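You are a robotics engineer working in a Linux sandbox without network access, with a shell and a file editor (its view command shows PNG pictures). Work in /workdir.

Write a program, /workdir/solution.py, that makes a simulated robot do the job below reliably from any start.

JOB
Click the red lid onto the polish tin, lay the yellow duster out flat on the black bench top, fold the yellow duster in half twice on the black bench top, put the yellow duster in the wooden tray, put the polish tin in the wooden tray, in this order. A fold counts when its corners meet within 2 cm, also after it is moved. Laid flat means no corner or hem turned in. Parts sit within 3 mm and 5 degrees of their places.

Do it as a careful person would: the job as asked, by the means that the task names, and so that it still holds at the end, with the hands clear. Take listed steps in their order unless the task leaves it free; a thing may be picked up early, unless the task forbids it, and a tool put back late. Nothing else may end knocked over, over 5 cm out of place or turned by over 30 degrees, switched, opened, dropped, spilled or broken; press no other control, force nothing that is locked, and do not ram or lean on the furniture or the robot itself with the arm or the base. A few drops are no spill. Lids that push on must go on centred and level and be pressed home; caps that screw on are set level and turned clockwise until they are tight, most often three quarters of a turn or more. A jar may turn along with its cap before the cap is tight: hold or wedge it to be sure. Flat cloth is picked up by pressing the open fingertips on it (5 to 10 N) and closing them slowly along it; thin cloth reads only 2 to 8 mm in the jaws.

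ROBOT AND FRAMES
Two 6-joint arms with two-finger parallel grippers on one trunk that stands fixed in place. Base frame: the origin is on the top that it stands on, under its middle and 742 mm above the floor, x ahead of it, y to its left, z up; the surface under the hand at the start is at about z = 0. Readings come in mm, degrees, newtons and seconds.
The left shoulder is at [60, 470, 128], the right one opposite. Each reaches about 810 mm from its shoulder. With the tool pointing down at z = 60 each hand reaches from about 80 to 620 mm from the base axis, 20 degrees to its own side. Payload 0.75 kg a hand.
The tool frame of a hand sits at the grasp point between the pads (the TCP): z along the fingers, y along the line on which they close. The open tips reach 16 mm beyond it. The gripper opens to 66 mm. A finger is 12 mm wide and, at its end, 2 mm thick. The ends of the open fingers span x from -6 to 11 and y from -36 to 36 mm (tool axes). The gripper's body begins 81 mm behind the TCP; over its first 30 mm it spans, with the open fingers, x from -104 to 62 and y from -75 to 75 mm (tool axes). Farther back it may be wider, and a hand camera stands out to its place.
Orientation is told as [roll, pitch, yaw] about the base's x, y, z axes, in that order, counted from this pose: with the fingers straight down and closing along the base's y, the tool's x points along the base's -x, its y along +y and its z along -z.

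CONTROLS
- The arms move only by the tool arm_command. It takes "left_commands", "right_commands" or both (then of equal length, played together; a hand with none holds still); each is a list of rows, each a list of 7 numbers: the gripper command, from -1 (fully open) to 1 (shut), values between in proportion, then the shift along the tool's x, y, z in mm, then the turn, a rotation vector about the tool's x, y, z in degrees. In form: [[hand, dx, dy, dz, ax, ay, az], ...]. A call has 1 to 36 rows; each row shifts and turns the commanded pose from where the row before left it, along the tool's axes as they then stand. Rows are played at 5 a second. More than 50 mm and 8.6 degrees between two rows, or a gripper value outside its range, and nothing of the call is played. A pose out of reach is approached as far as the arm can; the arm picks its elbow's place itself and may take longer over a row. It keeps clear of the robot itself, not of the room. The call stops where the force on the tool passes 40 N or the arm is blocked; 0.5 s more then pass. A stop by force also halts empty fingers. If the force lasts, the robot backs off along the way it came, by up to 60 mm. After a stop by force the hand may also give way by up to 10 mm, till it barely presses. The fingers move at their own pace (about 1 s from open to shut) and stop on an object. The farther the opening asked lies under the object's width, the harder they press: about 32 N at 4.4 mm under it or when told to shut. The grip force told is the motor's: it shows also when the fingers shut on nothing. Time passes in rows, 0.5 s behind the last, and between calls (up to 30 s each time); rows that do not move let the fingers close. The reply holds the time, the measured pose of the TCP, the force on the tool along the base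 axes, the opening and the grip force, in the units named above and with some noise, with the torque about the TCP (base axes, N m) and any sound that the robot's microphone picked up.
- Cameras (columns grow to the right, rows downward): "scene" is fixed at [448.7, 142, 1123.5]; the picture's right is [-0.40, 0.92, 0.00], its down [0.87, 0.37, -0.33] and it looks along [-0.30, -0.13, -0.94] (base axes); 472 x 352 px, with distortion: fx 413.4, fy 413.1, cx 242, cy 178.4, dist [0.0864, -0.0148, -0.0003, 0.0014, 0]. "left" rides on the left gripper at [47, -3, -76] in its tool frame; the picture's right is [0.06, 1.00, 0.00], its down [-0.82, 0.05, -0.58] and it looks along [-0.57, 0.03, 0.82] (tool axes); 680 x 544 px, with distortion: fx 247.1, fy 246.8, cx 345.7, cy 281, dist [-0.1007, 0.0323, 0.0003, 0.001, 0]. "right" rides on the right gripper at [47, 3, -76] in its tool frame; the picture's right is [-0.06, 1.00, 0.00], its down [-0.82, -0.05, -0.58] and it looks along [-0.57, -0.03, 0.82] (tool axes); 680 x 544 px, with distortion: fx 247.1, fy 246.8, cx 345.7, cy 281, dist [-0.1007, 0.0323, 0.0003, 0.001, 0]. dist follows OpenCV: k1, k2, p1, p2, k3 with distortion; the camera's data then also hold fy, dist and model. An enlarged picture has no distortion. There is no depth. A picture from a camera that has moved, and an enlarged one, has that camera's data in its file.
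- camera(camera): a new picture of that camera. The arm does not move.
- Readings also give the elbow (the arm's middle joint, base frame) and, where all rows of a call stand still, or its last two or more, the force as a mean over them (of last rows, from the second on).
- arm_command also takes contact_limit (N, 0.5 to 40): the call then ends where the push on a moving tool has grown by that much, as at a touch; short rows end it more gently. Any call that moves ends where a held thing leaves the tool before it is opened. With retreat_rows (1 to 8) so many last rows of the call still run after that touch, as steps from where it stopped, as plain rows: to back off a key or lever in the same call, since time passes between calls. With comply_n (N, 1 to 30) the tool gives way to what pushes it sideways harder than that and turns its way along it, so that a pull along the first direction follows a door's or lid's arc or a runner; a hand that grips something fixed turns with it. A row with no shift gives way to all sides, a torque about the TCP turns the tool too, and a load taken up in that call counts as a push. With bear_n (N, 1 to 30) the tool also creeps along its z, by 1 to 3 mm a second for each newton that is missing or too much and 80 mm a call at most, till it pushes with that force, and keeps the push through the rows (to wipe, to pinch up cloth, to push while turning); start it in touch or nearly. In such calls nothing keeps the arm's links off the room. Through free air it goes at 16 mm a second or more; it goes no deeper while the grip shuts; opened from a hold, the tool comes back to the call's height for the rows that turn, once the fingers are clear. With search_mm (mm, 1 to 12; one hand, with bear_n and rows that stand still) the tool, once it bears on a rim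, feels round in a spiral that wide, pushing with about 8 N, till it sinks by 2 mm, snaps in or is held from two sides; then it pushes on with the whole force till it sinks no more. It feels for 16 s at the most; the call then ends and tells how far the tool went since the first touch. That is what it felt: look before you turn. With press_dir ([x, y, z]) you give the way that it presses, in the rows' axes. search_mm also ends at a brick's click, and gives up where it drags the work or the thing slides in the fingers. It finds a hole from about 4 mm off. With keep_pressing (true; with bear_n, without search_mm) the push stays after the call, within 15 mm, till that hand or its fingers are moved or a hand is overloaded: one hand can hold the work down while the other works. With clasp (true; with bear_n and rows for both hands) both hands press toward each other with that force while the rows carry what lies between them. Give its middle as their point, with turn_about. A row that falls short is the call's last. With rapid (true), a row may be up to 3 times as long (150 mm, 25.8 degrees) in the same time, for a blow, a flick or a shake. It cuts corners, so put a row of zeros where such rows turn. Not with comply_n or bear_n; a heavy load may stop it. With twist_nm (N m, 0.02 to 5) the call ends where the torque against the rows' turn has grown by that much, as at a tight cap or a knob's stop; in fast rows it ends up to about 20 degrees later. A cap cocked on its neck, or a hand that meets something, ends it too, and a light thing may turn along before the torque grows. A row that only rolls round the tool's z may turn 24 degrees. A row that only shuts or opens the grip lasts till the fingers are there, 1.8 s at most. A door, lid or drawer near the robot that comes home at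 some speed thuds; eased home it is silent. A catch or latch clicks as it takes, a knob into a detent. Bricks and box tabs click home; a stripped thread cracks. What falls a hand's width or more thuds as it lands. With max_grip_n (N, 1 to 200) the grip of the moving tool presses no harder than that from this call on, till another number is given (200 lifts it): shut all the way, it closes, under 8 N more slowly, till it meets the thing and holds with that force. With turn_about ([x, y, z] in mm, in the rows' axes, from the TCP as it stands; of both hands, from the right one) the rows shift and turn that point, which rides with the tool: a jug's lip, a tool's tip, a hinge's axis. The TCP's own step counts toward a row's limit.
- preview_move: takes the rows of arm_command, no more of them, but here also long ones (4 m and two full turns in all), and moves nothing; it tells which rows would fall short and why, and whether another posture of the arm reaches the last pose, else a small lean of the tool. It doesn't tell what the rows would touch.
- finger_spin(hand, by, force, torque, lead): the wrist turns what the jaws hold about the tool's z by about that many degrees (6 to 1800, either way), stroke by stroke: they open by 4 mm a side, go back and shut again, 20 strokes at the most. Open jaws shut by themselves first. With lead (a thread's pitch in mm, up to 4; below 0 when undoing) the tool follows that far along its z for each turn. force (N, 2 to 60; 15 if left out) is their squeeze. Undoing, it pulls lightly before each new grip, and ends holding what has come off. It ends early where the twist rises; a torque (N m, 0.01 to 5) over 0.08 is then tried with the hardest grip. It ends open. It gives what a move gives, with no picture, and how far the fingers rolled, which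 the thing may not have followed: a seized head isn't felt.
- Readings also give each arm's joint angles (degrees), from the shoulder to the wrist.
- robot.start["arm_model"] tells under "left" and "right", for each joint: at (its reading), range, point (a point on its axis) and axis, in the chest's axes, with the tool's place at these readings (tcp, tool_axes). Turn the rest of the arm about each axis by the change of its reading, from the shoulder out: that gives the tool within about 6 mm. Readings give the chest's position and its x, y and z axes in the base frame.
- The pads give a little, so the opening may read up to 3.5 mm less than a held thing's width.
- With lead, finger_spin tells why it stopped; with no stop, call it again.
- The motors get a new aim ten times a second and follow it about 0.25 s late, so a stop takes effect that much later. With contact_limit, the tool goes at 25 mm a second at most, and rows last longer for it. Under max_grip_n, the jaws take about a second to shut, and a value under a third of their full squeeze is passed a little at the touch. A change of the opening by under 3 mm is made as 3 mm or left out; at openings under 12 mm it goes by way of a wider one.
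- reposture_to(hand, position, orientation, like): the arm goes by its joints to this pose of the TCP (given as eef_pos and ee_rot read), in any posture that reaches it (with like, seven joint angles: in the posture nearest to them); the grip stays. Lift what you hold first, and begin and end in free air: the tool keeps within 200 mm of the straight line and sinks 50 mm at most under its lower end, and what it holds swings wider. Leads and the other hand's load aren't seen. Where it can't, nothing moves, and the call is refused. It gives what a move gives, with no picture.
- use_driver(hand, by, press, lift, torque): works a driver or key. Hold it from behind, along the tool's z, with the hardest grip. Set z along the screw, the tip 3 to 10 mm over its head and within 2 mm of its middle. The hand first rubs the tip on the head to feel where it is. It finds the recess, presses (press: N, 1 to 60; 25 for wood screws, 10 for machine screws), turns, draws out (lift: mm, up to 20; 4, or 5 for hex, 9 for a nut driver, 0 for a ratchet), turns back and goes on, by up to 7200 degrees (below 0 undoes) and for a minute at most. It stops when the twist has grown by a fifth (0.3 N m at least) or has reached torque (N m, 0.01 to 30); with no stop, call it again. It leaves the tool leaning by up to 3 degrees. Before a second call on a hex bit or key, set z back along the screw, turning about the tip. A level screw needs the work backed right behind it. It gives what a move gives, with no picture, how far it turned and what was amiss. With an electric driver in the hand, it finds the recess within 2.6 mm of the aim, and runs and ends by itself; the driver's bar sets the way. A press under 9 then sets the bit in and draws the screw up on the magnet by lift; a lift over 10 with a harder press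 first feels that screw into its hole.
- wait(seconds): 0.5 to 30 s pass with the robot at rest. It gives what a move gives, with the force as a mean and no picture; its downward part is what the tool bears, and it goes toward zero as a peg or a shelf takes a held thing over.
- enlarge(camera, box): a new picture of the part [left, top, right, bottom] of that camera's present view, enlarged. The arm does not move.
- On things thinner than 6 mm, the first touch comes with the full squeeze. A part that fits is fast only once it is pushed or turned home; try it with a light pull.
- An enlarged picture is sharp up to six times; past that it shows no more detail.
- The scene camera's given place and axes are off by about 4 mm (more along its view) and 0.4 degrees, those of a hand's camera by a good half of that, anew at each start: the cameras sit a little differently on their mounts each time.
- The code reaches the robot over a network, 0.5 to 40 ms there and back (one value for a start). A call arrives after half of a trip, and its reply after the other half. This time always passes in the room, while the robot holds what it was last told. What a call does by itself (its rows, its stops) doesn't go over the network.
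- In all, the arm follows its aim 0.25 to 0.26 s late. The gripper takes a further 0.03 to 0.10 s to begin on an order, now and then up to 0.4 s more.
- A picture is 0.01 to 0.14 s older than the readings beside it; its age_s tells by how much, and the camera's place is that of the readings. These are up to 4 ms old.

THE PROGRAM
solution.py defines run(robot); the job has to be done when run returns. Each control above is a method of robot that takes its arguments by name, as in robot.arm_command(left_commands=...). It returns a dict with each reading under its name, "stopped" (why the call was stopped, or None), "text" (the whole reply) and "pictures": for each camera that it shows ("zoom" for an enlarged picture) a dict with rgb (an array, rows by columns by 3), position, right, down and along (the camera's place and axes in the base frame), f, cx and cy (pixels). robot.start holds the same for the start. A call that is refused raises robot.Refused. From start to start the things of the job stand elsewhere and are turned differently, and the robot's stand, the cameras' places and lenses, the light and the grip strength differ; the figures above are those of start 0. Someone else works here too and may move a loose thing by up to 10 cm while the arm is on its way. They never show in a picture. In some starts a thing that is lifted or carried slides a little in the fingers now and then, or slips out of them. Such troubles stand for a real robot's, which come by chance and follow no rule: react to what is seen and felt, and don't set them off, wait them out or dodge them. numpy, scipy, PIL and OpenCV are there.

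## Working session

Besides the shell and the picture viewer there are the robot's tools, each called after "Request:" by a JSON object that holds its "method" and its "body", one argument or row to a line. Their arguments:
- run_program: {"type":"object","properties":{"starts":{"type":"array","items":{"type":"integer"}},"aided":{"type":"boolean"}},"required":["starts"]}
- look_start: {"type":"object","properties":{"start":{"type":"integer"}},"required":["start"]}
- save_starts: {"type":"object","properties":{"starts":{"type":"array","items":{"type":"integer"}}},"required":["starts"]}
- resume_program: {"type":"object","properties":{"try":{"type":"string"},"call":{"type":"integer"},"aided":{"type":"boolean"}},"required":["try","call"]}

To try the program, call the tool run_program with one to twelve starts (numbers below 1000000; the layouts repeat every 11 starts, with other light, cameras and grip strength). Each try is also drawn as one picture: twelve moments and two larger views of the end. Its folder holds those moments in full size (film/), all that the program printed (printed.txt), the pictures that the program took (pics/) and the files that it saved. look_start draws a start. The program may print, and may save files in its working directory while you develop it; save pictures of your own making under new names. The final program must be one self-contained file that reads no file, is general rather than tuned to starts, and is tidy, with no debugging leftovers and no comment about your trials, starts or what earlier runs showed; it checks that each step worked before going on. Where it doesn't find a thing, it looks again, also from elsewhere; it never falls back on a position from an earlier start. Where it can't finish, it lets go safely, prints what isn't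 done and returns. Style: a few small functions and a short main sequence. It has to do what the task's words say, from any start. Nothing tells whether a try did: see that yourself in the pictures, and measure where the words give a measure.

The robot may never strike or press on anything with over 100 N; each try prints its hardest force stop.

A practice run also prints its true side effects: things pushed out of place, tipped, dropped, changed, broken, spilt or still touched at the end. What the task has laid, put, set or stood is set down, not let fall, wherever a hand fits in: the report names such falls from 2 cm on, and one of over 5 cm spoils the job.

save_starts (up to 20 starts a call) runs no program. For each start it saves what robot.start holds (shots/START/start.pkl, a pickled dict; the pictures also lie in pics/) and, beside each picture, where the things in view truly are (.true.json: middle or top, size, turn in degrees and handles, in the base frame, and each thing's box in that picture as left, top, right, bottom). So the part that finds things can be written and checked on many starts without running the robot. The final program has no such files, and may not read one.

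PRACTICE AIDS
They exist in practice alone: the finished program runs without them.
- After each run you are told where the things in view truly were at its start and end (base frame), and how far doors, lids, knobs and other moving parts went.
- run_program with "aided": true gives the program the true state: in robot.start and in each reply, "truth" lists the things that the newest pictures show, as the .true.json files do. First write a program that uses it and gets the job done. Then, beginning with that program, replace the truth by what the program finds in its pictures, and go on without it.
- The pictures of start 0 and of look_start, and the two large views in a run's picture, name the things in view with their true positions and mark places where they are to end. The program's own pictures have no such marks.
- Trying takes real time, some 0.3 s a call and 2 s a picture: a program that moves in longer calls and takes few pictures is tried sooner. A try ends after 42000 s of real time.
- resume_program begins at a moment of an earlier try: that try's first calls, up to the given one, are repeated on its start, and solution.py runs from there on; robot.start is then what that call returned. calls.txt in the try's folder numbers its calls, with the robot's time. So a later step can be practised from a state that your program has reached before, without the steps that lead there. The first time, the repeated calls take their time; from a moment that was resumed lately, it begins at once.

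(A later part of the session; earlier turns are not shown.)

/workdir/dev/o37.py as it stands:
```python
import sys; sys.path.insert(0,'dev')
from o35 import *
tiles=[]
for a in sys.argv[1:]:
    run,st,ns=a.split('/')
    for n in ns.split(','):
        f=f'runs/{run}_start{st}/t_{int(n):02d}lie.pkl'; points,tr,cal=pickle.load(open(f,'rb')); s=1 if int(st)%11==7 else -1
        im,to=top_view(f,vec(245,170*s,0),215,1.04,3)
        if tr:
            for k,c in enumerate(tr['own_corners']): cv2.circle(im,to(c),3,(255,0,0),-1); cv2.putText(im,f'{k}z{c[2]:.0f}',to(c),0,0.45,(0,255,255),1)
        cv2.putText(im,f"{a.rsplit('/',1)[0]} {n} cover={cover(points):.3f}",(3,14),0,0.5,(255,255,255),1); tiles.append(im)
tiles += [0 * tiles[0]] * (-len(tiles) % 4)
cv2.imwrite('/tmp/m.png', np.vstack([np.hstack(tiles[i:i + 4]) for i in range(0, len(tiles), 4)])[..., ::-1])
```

View /tmp/m.png

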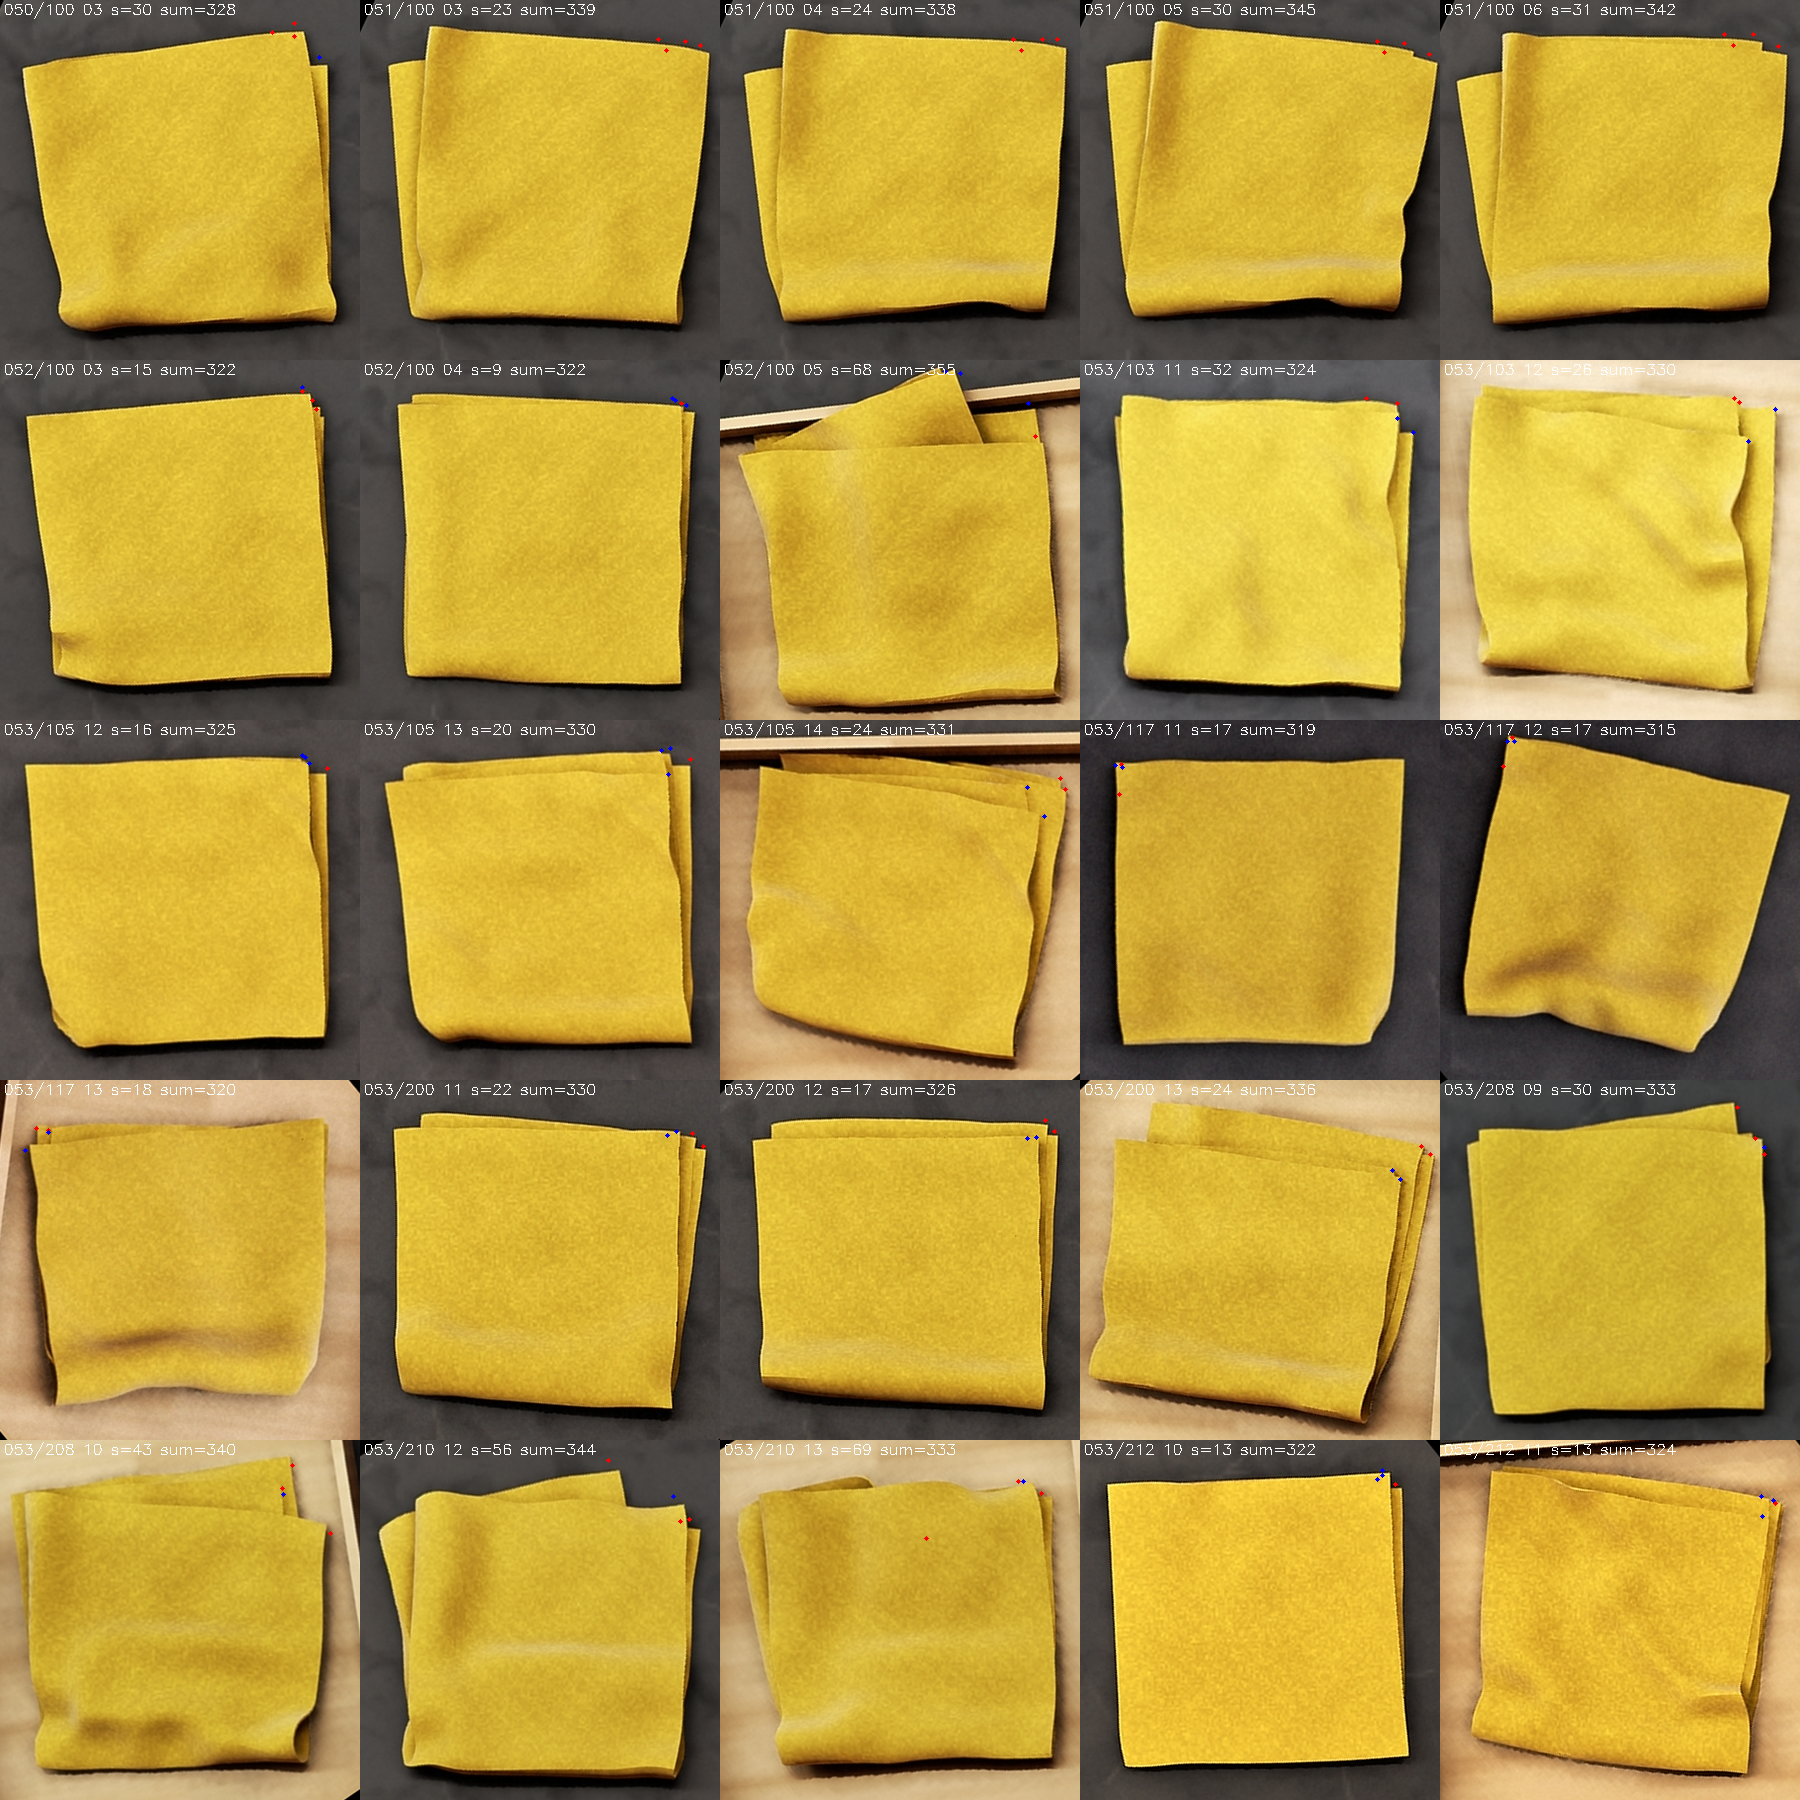

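```bash
cd /workdir; python3 dev/o37.py 053/110/8,9,10,11,12,13 053/105/7,8 053/203/7,8,9,10,11,12,13,14 && cp /tmp/m.png /tmp/m2.png
```

```text
(no output)
```

View /tmp/m2.png

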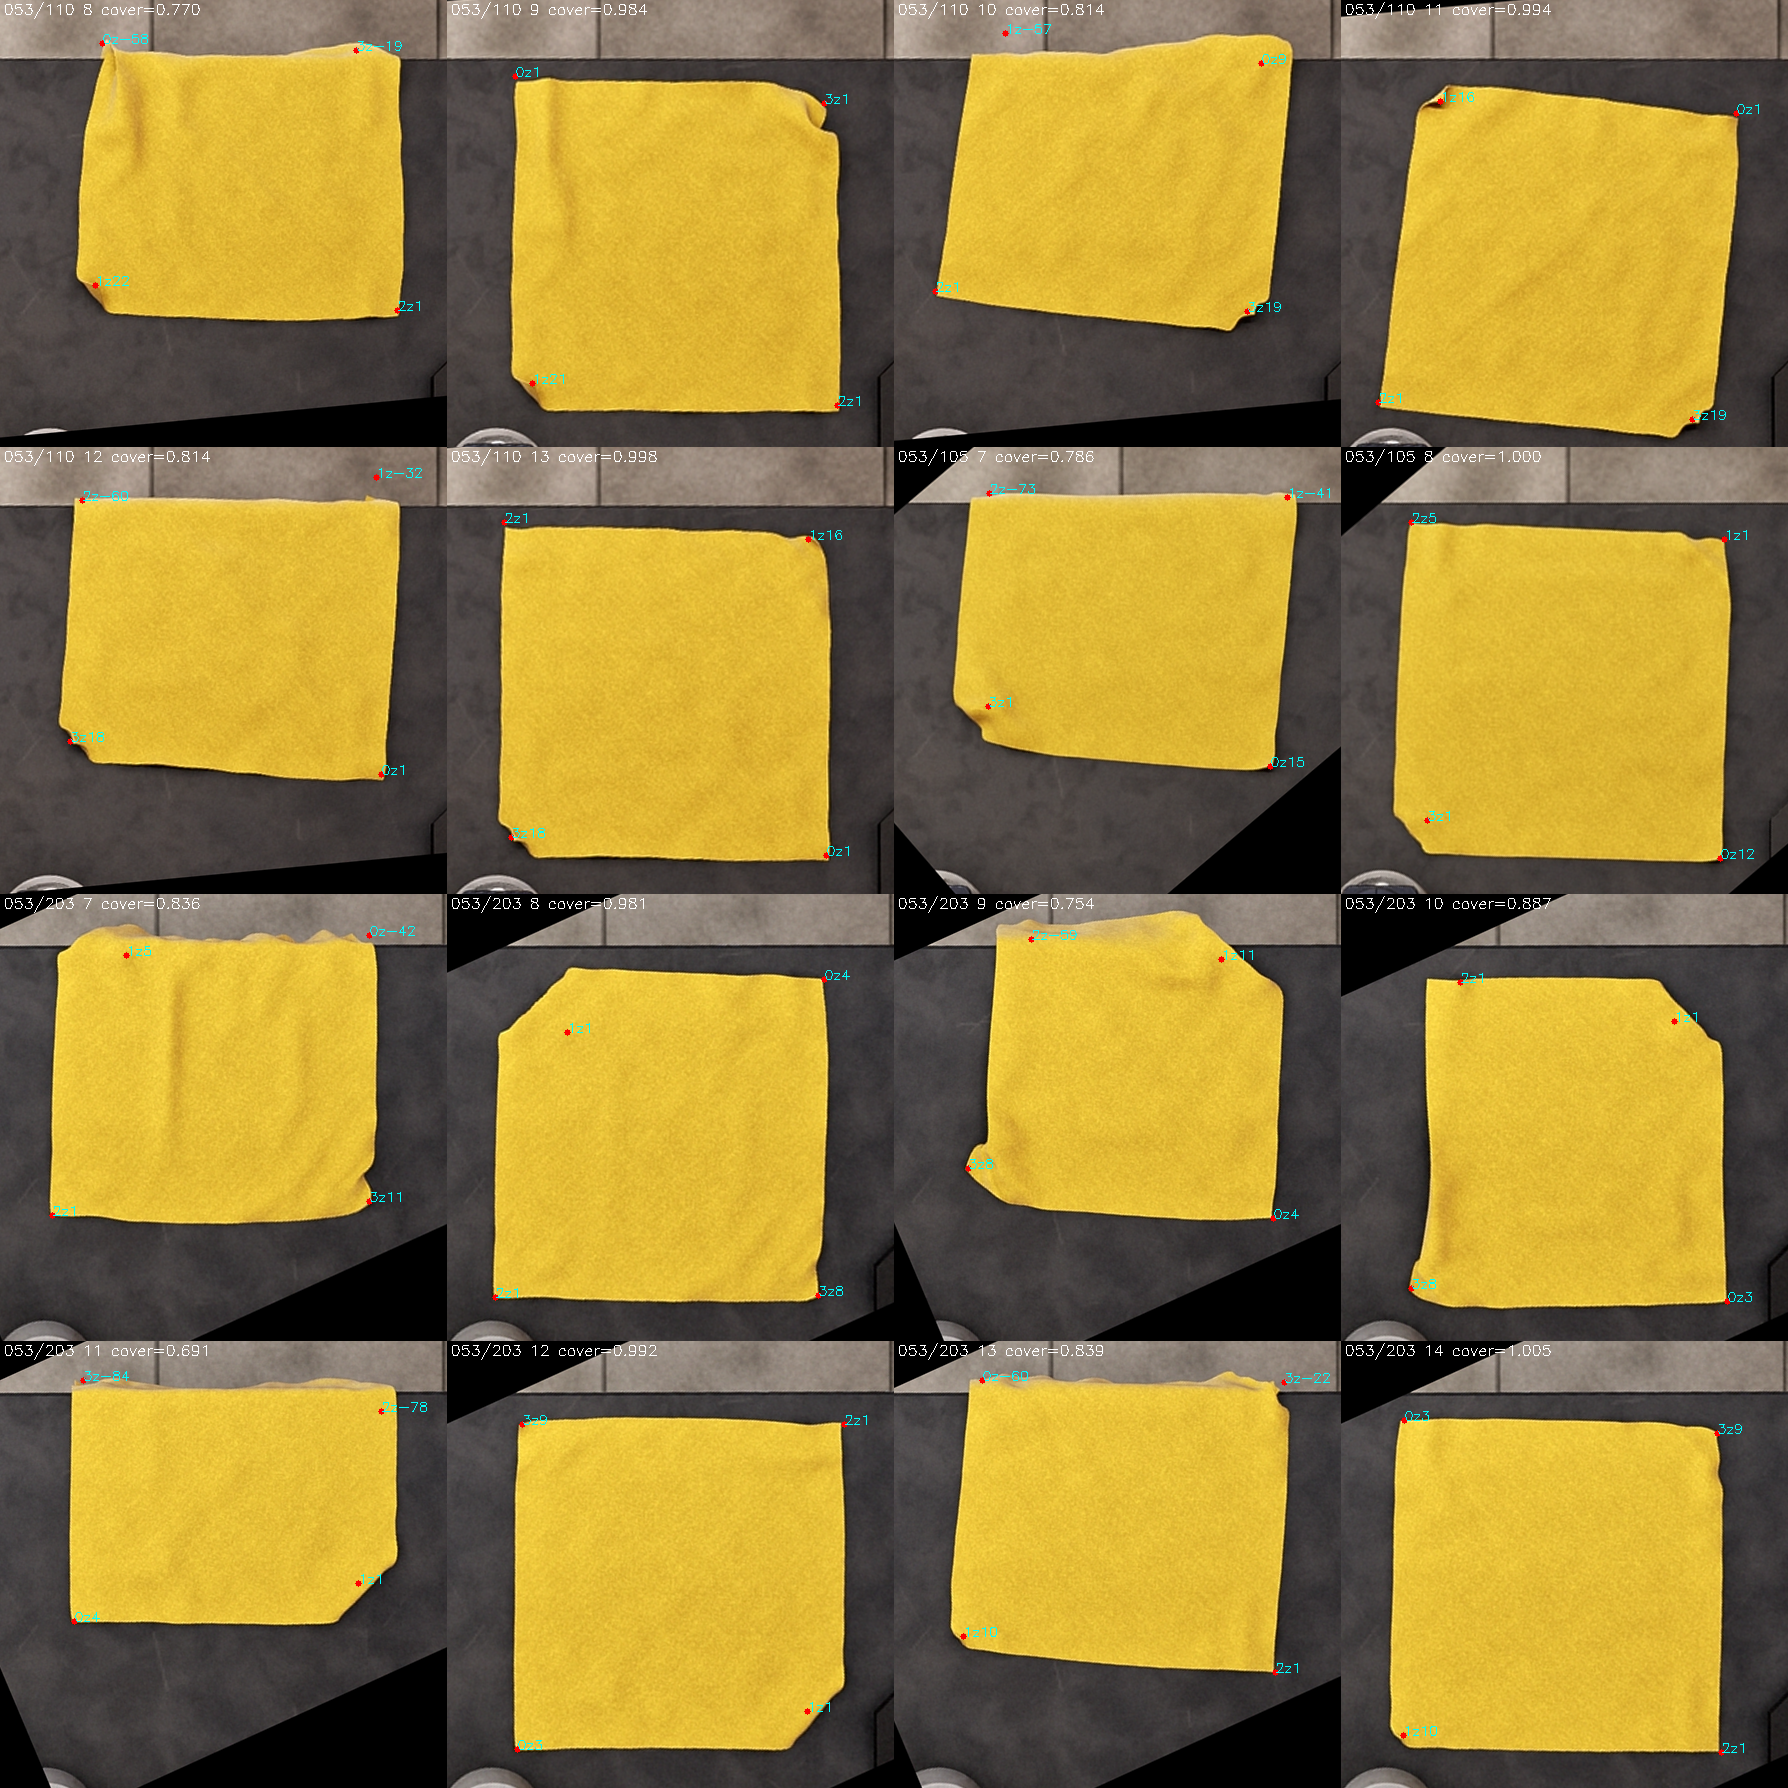

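```bash
cd /workdir; ls; ls src dev | head -120; wc -l src/*.py
```

```text
__pycache__
build.sh
dev
old
pics
runs
shots
solution.py
src
start0
v
dev:
ba.py
cached.py
caltest.py
camerr.py
devlib.py
devlib_cached.py
e18.py
e19.py
e20.py
e21.py
e22.py
e23.py
e24.py
e25.py
e26.py
e27.py
e28.py
e29.py
e30.py
ed.py
fake.py
fake2.py
fake3.py
fake4.py
fit.py
fr.py
full.py
lib0.py
mont.py
o1.py
o10.py
o11.py
o12.py
o13.py
o14.py
o15.py
o16.py
o17.py
o18.py
o19.py
o2.py
o20.py
o21.py
o22.py
o23.py
o24.py
o25.py
o26.py
o27.py
o28.py
o29.py
o3.py
o30.py
o31.py
o32.py
o33.py
o34.py
o35.py
o36.py
o37.py
o4.py
o5.py
o6.py
o7.py
o8.py
o9.py
seq.py
t1.py

src:
a_geometry.py
b_calib.py
c_rig.py
d_setup.py
e_find.py
f_tin.py
g_shape.py
h_handle.py
i_flatten.py
j_fold.py
k_tray.py
l_main.py
  241 src/a_geometry.py
  124 src/b_calib.py
  141 src/c_rig.py
   63 src/d_setup.py
  103 src/e_find.py
  156 src/f_tin.py
  135 src/g_shape.py
  181 src/h_handle.py
  209 src/i_flatten.py
   58 src/j_fold.py
  119 src/k_tray.py
   38 src/l_main.py
 1568 total
```

```bash
cd /workdir; cat src/a_geometry.py src/b_calib.py
```

```text
"""Close the polish tin, lay the duster out, fold it twice and put both in the tray.

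Lengths are in mm, angles in degrees and places in the base frame, with the bench top at z = 0.
A pose is a pair (point, rotation matrix) of a hand's tool.
"""
from collections import namedtuple
from itertools import count, permutations

import cv2
import numpy as np
from scipy.ndimage import gaussian_filter1d, maximum_filter1d
from scipy.optimize import least_squares
from scipy.spatial.transform import Rotation

HANDS = ("left", "right")
SHOULDER = {"left": np.array([60.0, 470, 128]), "right": np.array([60.0, -470, 128])}
UPPER_ARM, FOREARM, TOOL = np.array([60.0, 0, 300]), np.array([0.0, 0, 300]), 200.0
JOINT_LOW, JOINT_HIGH = (-165, -95, 36, -165, -95, -160), (165, 66, 168, 165, 118, 160)
X, Y, Z = np.eye(3)
FINGERS_DOWN = np.diag([-1.0, 1, -1])
FLANGE = np.array([[0.0, 0, 1], [0, 1, 0], [-1, 0, 0]])
TIP = 16.0  # the fingertips reach this far beyond the tool point
WIDEST = 66.0
BODY = np.array([(x, y, z) for x in (-104, -62, -20, 20, 62) for y in (-75, -38, 0, 38, 75) for z in (-81, -130)], float)


class Trouble(Exception):
    """A step cannot be finished."""


# ---------------------------------------------------------------- geometry

def vec(*values):
    return np.array(values, float)


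def norm(v):
    return np.linalg.norm(v, axis=-1)


def unit(v):
    return v / norm(v)[..., None]


def at(point, z):
    """The point's place on the bench, at height z."""
    return vec(point[0], point[1], z)


def turn(rotation_vector):
    return cv2.Rodrigues(np.radians(np.asarray(rotation_vector, float)))[0]


def turn_between(a, b):
    """Rotation vector from orientation a to b, in the axes of a."""
    return Rotation.from_matrix(a.T @ b).as_rotvec(degrees=True)


def bearing(v):
    return np.degrees(np.arctan2(v[1], v[0]))


def heading(angle):
    return turn(angle * Z) @ X


def wrap(angle):
    return (angle + 180) % 360 - 180


def aim(yaw, tilt=0.0, toward=None):
    """Fingers down with the camera looking along `yaw`, then leaned to point `toward` a bearing."""
    toward = yaw if toward is None else toward
    return turn(-tilt * heading(toward + 90)) @ turn(yaw * Z) @ FINGERS_DOWN


def outward(hand, point):
    return bearing(at(point, 0) - SHOULDER[hand])


def other(hand):
    return "left" if hand == "right" else "right"


def forward(hand, q):
    """Tool pose for the six joint angles."""
    waist = turn(q[0] * Z)
    fore = waist @ turn((q[1] + q[2]) * Y)
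    wrist = SHOULDER[hand] + waist @ turn(q[1] * Y) @ UPPER_ARM + fore @ FOREARM
    rot = fore @ turn(-90 * Y) @ turn(q[3] * X) @ turn(q[4] * Y) @ turn(q[5] * X) @ FLANGE
    return wrist + TOOL * rot[:, 2], rot


def inverse(hand, point, rot, roll=0.0):
    """Joint angles for a tool pose, in the wrist posture whose forearm roll is nearest to `roll`."""
    wrist = point - TOOL * rot[:, 2] - SHOULDER[hand]
    reach, upper, lower = norm(wrist[:2]), norm(UPPER_ARM), norm(FOREARM)
    spread = (upper ** 2 + wrist @ wrist - lower ** 2) / (2 * upper * norm(wrist))
    lean = np.arctan2(reach, wrist[2]) - np.arccos(np.clip(spread, -1, 1))
    fore = np.degrees(np.arctan2(reach - upper * np.sin(lean), wrist[2] - upper * np.cos(lean)))
    shoulder = np.degrees(lean - np.arctan2(UPPER_ARM[0], UPPER_ARM[2]))
    w = (turn(bearing(wrist) * Z) @ turn((fore - 90) * Y)).T @ rot @ FLANGE.T
    a, c = np.degrees(np.arctan2(w[1, 0], -w[2, 0])), np.degrees(np.arctan2(w[0, 1], w[0, 2]))
    b = np.degrees(np.arccos(np.clip(w[0, 0], -1, 1)))
    if abs(wrap(a - roll)) > 90:
        a, b, c = wrap(a + 180), -b, wrap(c + 180)
    return vec(bearing(wrist), shoulder, fore - shoulder, a, b, c)


def reachable(hand, point, rot):
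    q = inverse(hand, point, rot)
    return bool(np.all(q > JOINT_LOW) and np.all(q < JOINT_HIGH))


def fingertips(pose):
    return pose[0] + TIP * pose[1][:, 2]


def tipped(tip, rot):
    return tip - TIP * rot[:, 2], rot


def touching(spot, rot):
    """The pose in which the lowest part of the fingertips is at a spot."""
    lean = at(rot[:, 2], 0)
    return tipped(spot + 18 * lean + 12 * norm(lean) * Z, rot)


def backed(pose, way):
    return pose[0] - way * pose[1][:, 2], pose[1]


def raised(pose, way):
    return pose[0] + way * Z, pose[1]


def has_room(point, rot, fence=None):
    """Whether the gripper's body is clear of the leaning trunk, and in front of a plane (point, normal) if one is given."""
    body = point + BODY @ rot.T
    clear = norm(body[:, :2] + np.outer(0.24 * (body[:, 2] - 50), X[:2])).min() > 42
    return clear and (fence is None or ((body - fence[0]) @ fence[1]).min() > 5)


def reaching(hand, spot, yaw, towards=(), leans=range(0, 80, 4), fence=None, tilt=np.zeros(3)):
    """The pose that touches a spot, leaned toward one of the bearings no more than the arm needs; None if there is none."""
    for lean in leans:
        for toward in (towards or [outward(hand, spot)])[:None if lean else 1]:
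            pose = touching(spot, turn(tilt) @ aim(yaw, lean, toward))
            if has_room(*pose, fence) and reachable(hand, *pose):
                return pose
    return None


# ---------------------------------------------------------------- pictures

def lens(picture):
    matrix = np.array([[picture["f"], 0, picture["cx"]], [0, picture.get("fy", picture["f"]), picture["cy"]], [0, 0, 1]])
    return matrix, np.asarray(picture.get("dist", np.zeros(5)), float)


def camera_axes(picture):
    return np.column_stack([picture["right"], picture["down"], picture["along"]])


def placed(picture, position, axes):
    return {**picture, "position": position, "right": axes[:, 0], "down": axes[:, 1], "along": axes[:, 2]}


def project(picture, points):
    """Pixels of points; those beside or behind the camera fall far outside the picture."""
    local = (np.reshape(points, (-1, 3)) - picture["position"]) @ camera_axes(picture)
    matrix, (k1, k2, p1, p2, k3) = lens(picture)
    ahead = local[:, 2] > 0.4 * norm(local)
    x, y = (local[:, :2] / np.where(ahead, local[:, 2], 1)[:, None]).T
    r2 = x * x + y * y
    k = 1 + r2 * (k1 + r2 * (k2 + r2 * k3))
    bent = np.column_stack([x * k + 2 * p1 * x * y + p2 * (r2 + 2 * x * x), y * k + p1 * (r2 + 2 * y * y) + 2 * p2 * x * y])
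    return np.where(ahead[:, None], bent * matrix.diagonal()[:2] + matrix[:2, 2], -1e4)


def rays(picture, pixels):
    pixels = np.reshape(pixels, (-1, 1, 2)).astype(float)
    flat = cv2.undistortPointsIter(pixels, *lens(picture), None, None, (3, 40, 1e-6))[:, 0]
    return unit(np.column_stack([flat, np.ones(len(flat))]) @ camera_axes(picture).T)


def on_level(picture, pixels, z=0.0):
    """Where the pixels' rays meet the level plane at height z."""
    ways = rays(picture, pixels)
    return picture["position"] + ways * ((z - picture["position"][2]) / np.minimum(ways[:, 2:], -1e-3))


class Map:
    """A square grid on the bench, into which pictures are drawn as seen from straight above."""

    def __init__(self, middle, half, step):
        self.origin, self.step = np.asarray(middle[:2]) - half, step
        self.size = int(2 * half / step)
        self.places = self.place(np.stack(np.meshgrid(range(self.size), range(self.size)), -1))

    def place(self, cells, z=0.0):
        flat = self.origin + np.asarray(cells, float) * self.step
        return np.concatenate([flat, np.full_like(flat[..., :1], z)], -1)

    def cell(self, points):
        return (np.asarray(points)[..., :2] - self.origin) / self.step

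    def draw(self, picture, *layers, z=0.0):
        pixels = project(picture, self.places + z * Z).reshape(self.size, self.size, 2).astype(np.float32)
        return [cv2.remap(layer, pixels, None, cv2.INTER_LINEAR) for layer in layers]


def blur(image, sigma):
    return cv2.GaussianBlur(np.asarray(image, np.float32), (0, 0), sigma)


def disc(radius):
    return cv2.getStructuringElement(cv2.MORPH_ELLIPSE, (2 * int(radius) + 1,) * 2)


def patches(mask, least=1):
    """The connected parts of a mask with at least so many pixels, the largest first."""
    total, labels, stats, _ = cv2.connectedComponentsWithStats(mask.astype(np.uint8))
    return [labels == i for i in sorted(range(1, total), key=lambda i: -stats[i, 4]) if stats[i, 4] >= least]


def outline(mask):
    contours = cv2.findContours(mask.astype(np.uint8), cv2.RETR_EXTERNAL, cv2.CHAIN_APPROX_NONE)[0]
    return max(contours, key=len)[:, 0].astype(float)


def past_fingers(picture):
    """Mask of the pixels that the open fingers leave free; all of them for the scene camera."""
    height, width = picture["rgb"].shape[:2]
    if picture["camera"] == "scene":
        return np.ones((height, width), np.uint8)
    rim = [(-1.8, -1.6), (1.8, -1.6), (1.8, -0.12), (1.1, -0.1), (0.3, -0.31), (0.24, -0.08), (0.55, 0.82), (0.68, 1.3),
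           (-0.68, 1.3), (-0.57, 0.82), (-0.24, -0.08), (-0.29, -0.31), (-1.15, -0.14), (-1.8, -0.15)]
    matrix = lens(picture)[0]
    return cv2.fillPoly(np.zeros((height, width), np.uint8), [np.int32(rim * matrix.diagonal()[:2] + matrix[:2, 2])], 1)


# ---------------------------------------------------------------- calibration

class Calibration:
    """What lies between the readings and the truth: joint zeros, sag, arm bases and camera mounts."""

    ARM = vec(1.5, 1, 1.5, 4, 3, 2, 0.5, 0.5, 0.5, 10, 10, 10, 0.5, 0.5, 1.5, 1.5, 1.5, 0.2, 0.2, 0.2)
    SCENE = vec(4, 4, 6, 0.4, 0.4, 0.4)
    COUNT = 2 * len(ARM) + len(SCENE)

    def __init__(self, values=None):
        self.values = np.zeros(self.COUNT) if values is None else values
        left, right, scene = np.split(self.values * np.r_[self.ARM, self.ARM, self.SCENE], [len(self.ARM), 2 * len(self.ARM)])
        self.arm = {hand: np.split(errors, [6, 9, 12, 14]) for hand, errors in zip(HANDS, (left, right))}
        self.mount = {"scene": scene, **{hand: self.arm[hand][4] for hand in HANDS}}

    def joint_error(self, hand, q):
        zeros, sag = self.arm[hand][:2]
        upper, fore, tool = np.sin(np.radians([q[1] + 11, q[1] + q[2], q[1] + q[2] + q[4]]))
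        return zeros + vec(0, sag[0] * (upper + fore), sag[1] * fore, 0, sag[2] * tool, 0)

    def true_pose(self, hand, q):
        """Where the tool is when its joints read q."""
        point, rot = forward(hand, q + self.joint_error(hand, q))
        shift, lean = self.arm[hand][2], turn([*self.arm[hand][3], 0])
        return SHOULDER[hand] + shift + lean @ (point - SHOULDER[hand]), lean @ rot

    def joints_for(self, hand, point, rot, roll=0.0):
        """What the joints must read for the tool to be at this pose."""
        shift, lean = self.arm[hand][2], turn([*self.arm[hand][3], 0])
        q = inverse(hand, SHOULDER[hand] + lean.T @ (point - shift - SHOULDER[hand]), lean.T @ rot, roll)
        return q - self.joint_error(hand, q)

    def correct(self, picture):
        """The picture with its camera's true place and axes."""
        camera, (position, axes) = picture["camera"], picture["mount"]
        position, axes = position + self.mount[camera][:3], turn(self.mount[camera][3:]) @ axes
        if camera == "scene":
            return placed(picture, position, axes)
        point, rot = self.true_pose(camera, picture["joints"])
        return placed(picture, point + rot @ position, rot @ axes)


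def bench_grain(picture, grid):
    """The bench top's faint scratches and smudges on the grid, and the mask of where they show."""
    rgb = blur(picture["rgb"], 0.7)
    top = rgb.max(2)
    plain = (top - rgb.min(2) < 0.4 * top + 4) & (top > 12) & (top < 170)
    shade, seen = grid.draw(picture, np.log(rgb.mean(2) + 5), plain * np.float32(past_fingers(picture)))
    sharp = norm(grid.places - picture["position"]) ** 2 < 3.5 * picture["position"][2] * picture["f"]
    smooth = cv2.morphologyEx(shade, cv2.MORPH_GRADIENT, disc(2)) < 0.3
    parts = patches(cv2.erode(np.uint8((seen > 0.99) & sharp & smooth), disc(2)), 1500)
    mask = np.float32(sum(parts, np.zeros(shade.shape)))

    def mean(image, sigma):
        return blur(image * mask, sigma) / (blur(mask, sigma) + 1e-6)

    grain = (mean(shade, 0.9) - mean(shade, 5)) * mask
    return np.clip(grain / np.sqrt(mean(grain ** 2, 10) + 0.004 ** 2), -3, 3), mask


def match_grain(first, second, search, half=16):
    """Rows (x1, y1, x2, y2) of grid cells that show the same spot in two views."""
    (grain, mask), (target, target_mask) = first, second
    size = (2 * half + 1,) * 2
    shared = (cv2.blur(mask, size) > 0.85) & (cv2.blur(target_mask, size) > 0.5)
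    energy = np.pad(cv2.boxFilter(target ** 2, -1, size, normalize=False), search + half) + 100
    grain, target, pairs = np.pad(grain, search + half), np.pad(target, search + half), []
    for y, x in np.argwhere(shared[::16, ::16]) * 16 + search + half:
        patch = grain[y - half:y + half + 1, x - half:x + half + 1]
        window = target[y - half - search:y + half + search + 1, x - half - search:x + half + search + 1]
        score = cv2.matchTemplate(window, patch, cv2.TM_CCORR)
        score /= np.sqrt((patch ** 2).sum() * energy[y - search:y + search + 1, x - search:x + search + 1] + 1e-6)
        v, u = np.unravel_index(score.argmax(), score.shape)
        if score[v, u] > 0.4 and 0 < min(u, v) and max(u, v) < 2 * search:
            fine = [(a - c) / (2 * (a - 2 * b + c)) for a, b, c in (score[v, u - 1:u + 2], score[v - 1:v + 2, u])]
            pairs.append(vec(x, y, x + u - search + fine[0], y + v - search + fine[1]) - search - half)
    if len(pairs) >= 6:
        pairs = np.array(pairs)
        warp, good = cv2.estimateAffine2D(pairs[:, :2].copy(), pairs[:, 2:].copy(), ransacReprojThreshold=2.5)
        if warp is not None and good.sum() >= 6 and np.abs(warp[:, :2] - np.eye(2)).max() < 0.3:
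            return pairs[good[:, 0] > 0]
    return np.zeros((0, 4))


def shared_spots(pictures, grid, search):
    """For each spot of the bench that two pictures share: both their numbers and rays (camera axes)."""
    grains = [bench_grain(picture, grid) for picture in pictures]
    numbers, ways = [np.zeros((0, 2), int)], [np.zeros((0, 2, 3))]
    for i, j in zip(*np.triu_indices(len(pictures), 1)):
        pairs = match_grain(grains[i], grains[j], search)
        pairs = pairs[::1 + len(pairs) // 40]
        numbers.append(np.tile((i, j), (len(pairs), 1)))
        ways.append(np.stack([(grid.place(cells) - pictures[k]["position"]) @ camera_axes(pictures[k])
                              for k, cells in ((i, pairs[:, :2]), (j, pairs[:, 2:]))], 1))
    return np.concatenate(numbers), np.concatenate(ways)


def fit_calibration(pictures, middle):
    """The calibration under which all pictures agree on the bench, and how many spots each camera shares."""
    calibration, grid = Calibration(), Map(middle, 330, 1.5)
    heights = vec(*(picture["position"][2] for picture in pictures))
    postures = [(picture["camera"], picture["joints"]) for picture in pictures if picture["camera"] in HANDS]
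    read = np.array([forward(*posture)[0] for posture in postures])

    def gaps(trial):
        views = [trial.correct(picture) for picture in pictures]
        origin = np.array([view["position"] for view in views])[numbers]
        way = np.einsum("nkij,nkj->nki", np.array([camera_axes(view) for view in views])[numbers], ways)
        spot = origin[..., :2] - way[..., :2] * origin[..., 2:] / way[..., 2:]
        return (spot[:, 0] - spot[:, 1]) * (heights[numbers] / origin[..., 2]).mean(1, keepdims=True)

    def misfit(values, scale):
        trial = Calibration(values)
        gap = gaps(trial)
        drift = np.array([trial.true_pose(*posture)[0] for posture in postures]) - read
        return np.r_[(0.5 * gap / np.sqrt(1 + norm(gap)[:, None] / scale)).ravel(), drift.ravel() / 10, values]

    for search in (44, 24, 8):
        numbers, ways = shared_spots([calibration.correct(picture) for picture in pictures], grid, search)
        calibration = Calibration(least_squares(misfit, calibration.values, args=(search / 16,), max_nfev=12).x)
    agreeing = [pictures[k]["camera"] for k in numbers[norm(gaps(calibration)) < 2].ravel()]
    return calibration, {camera: agreeing.count(camera) for camera in (*HANDS, "scene")}
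```

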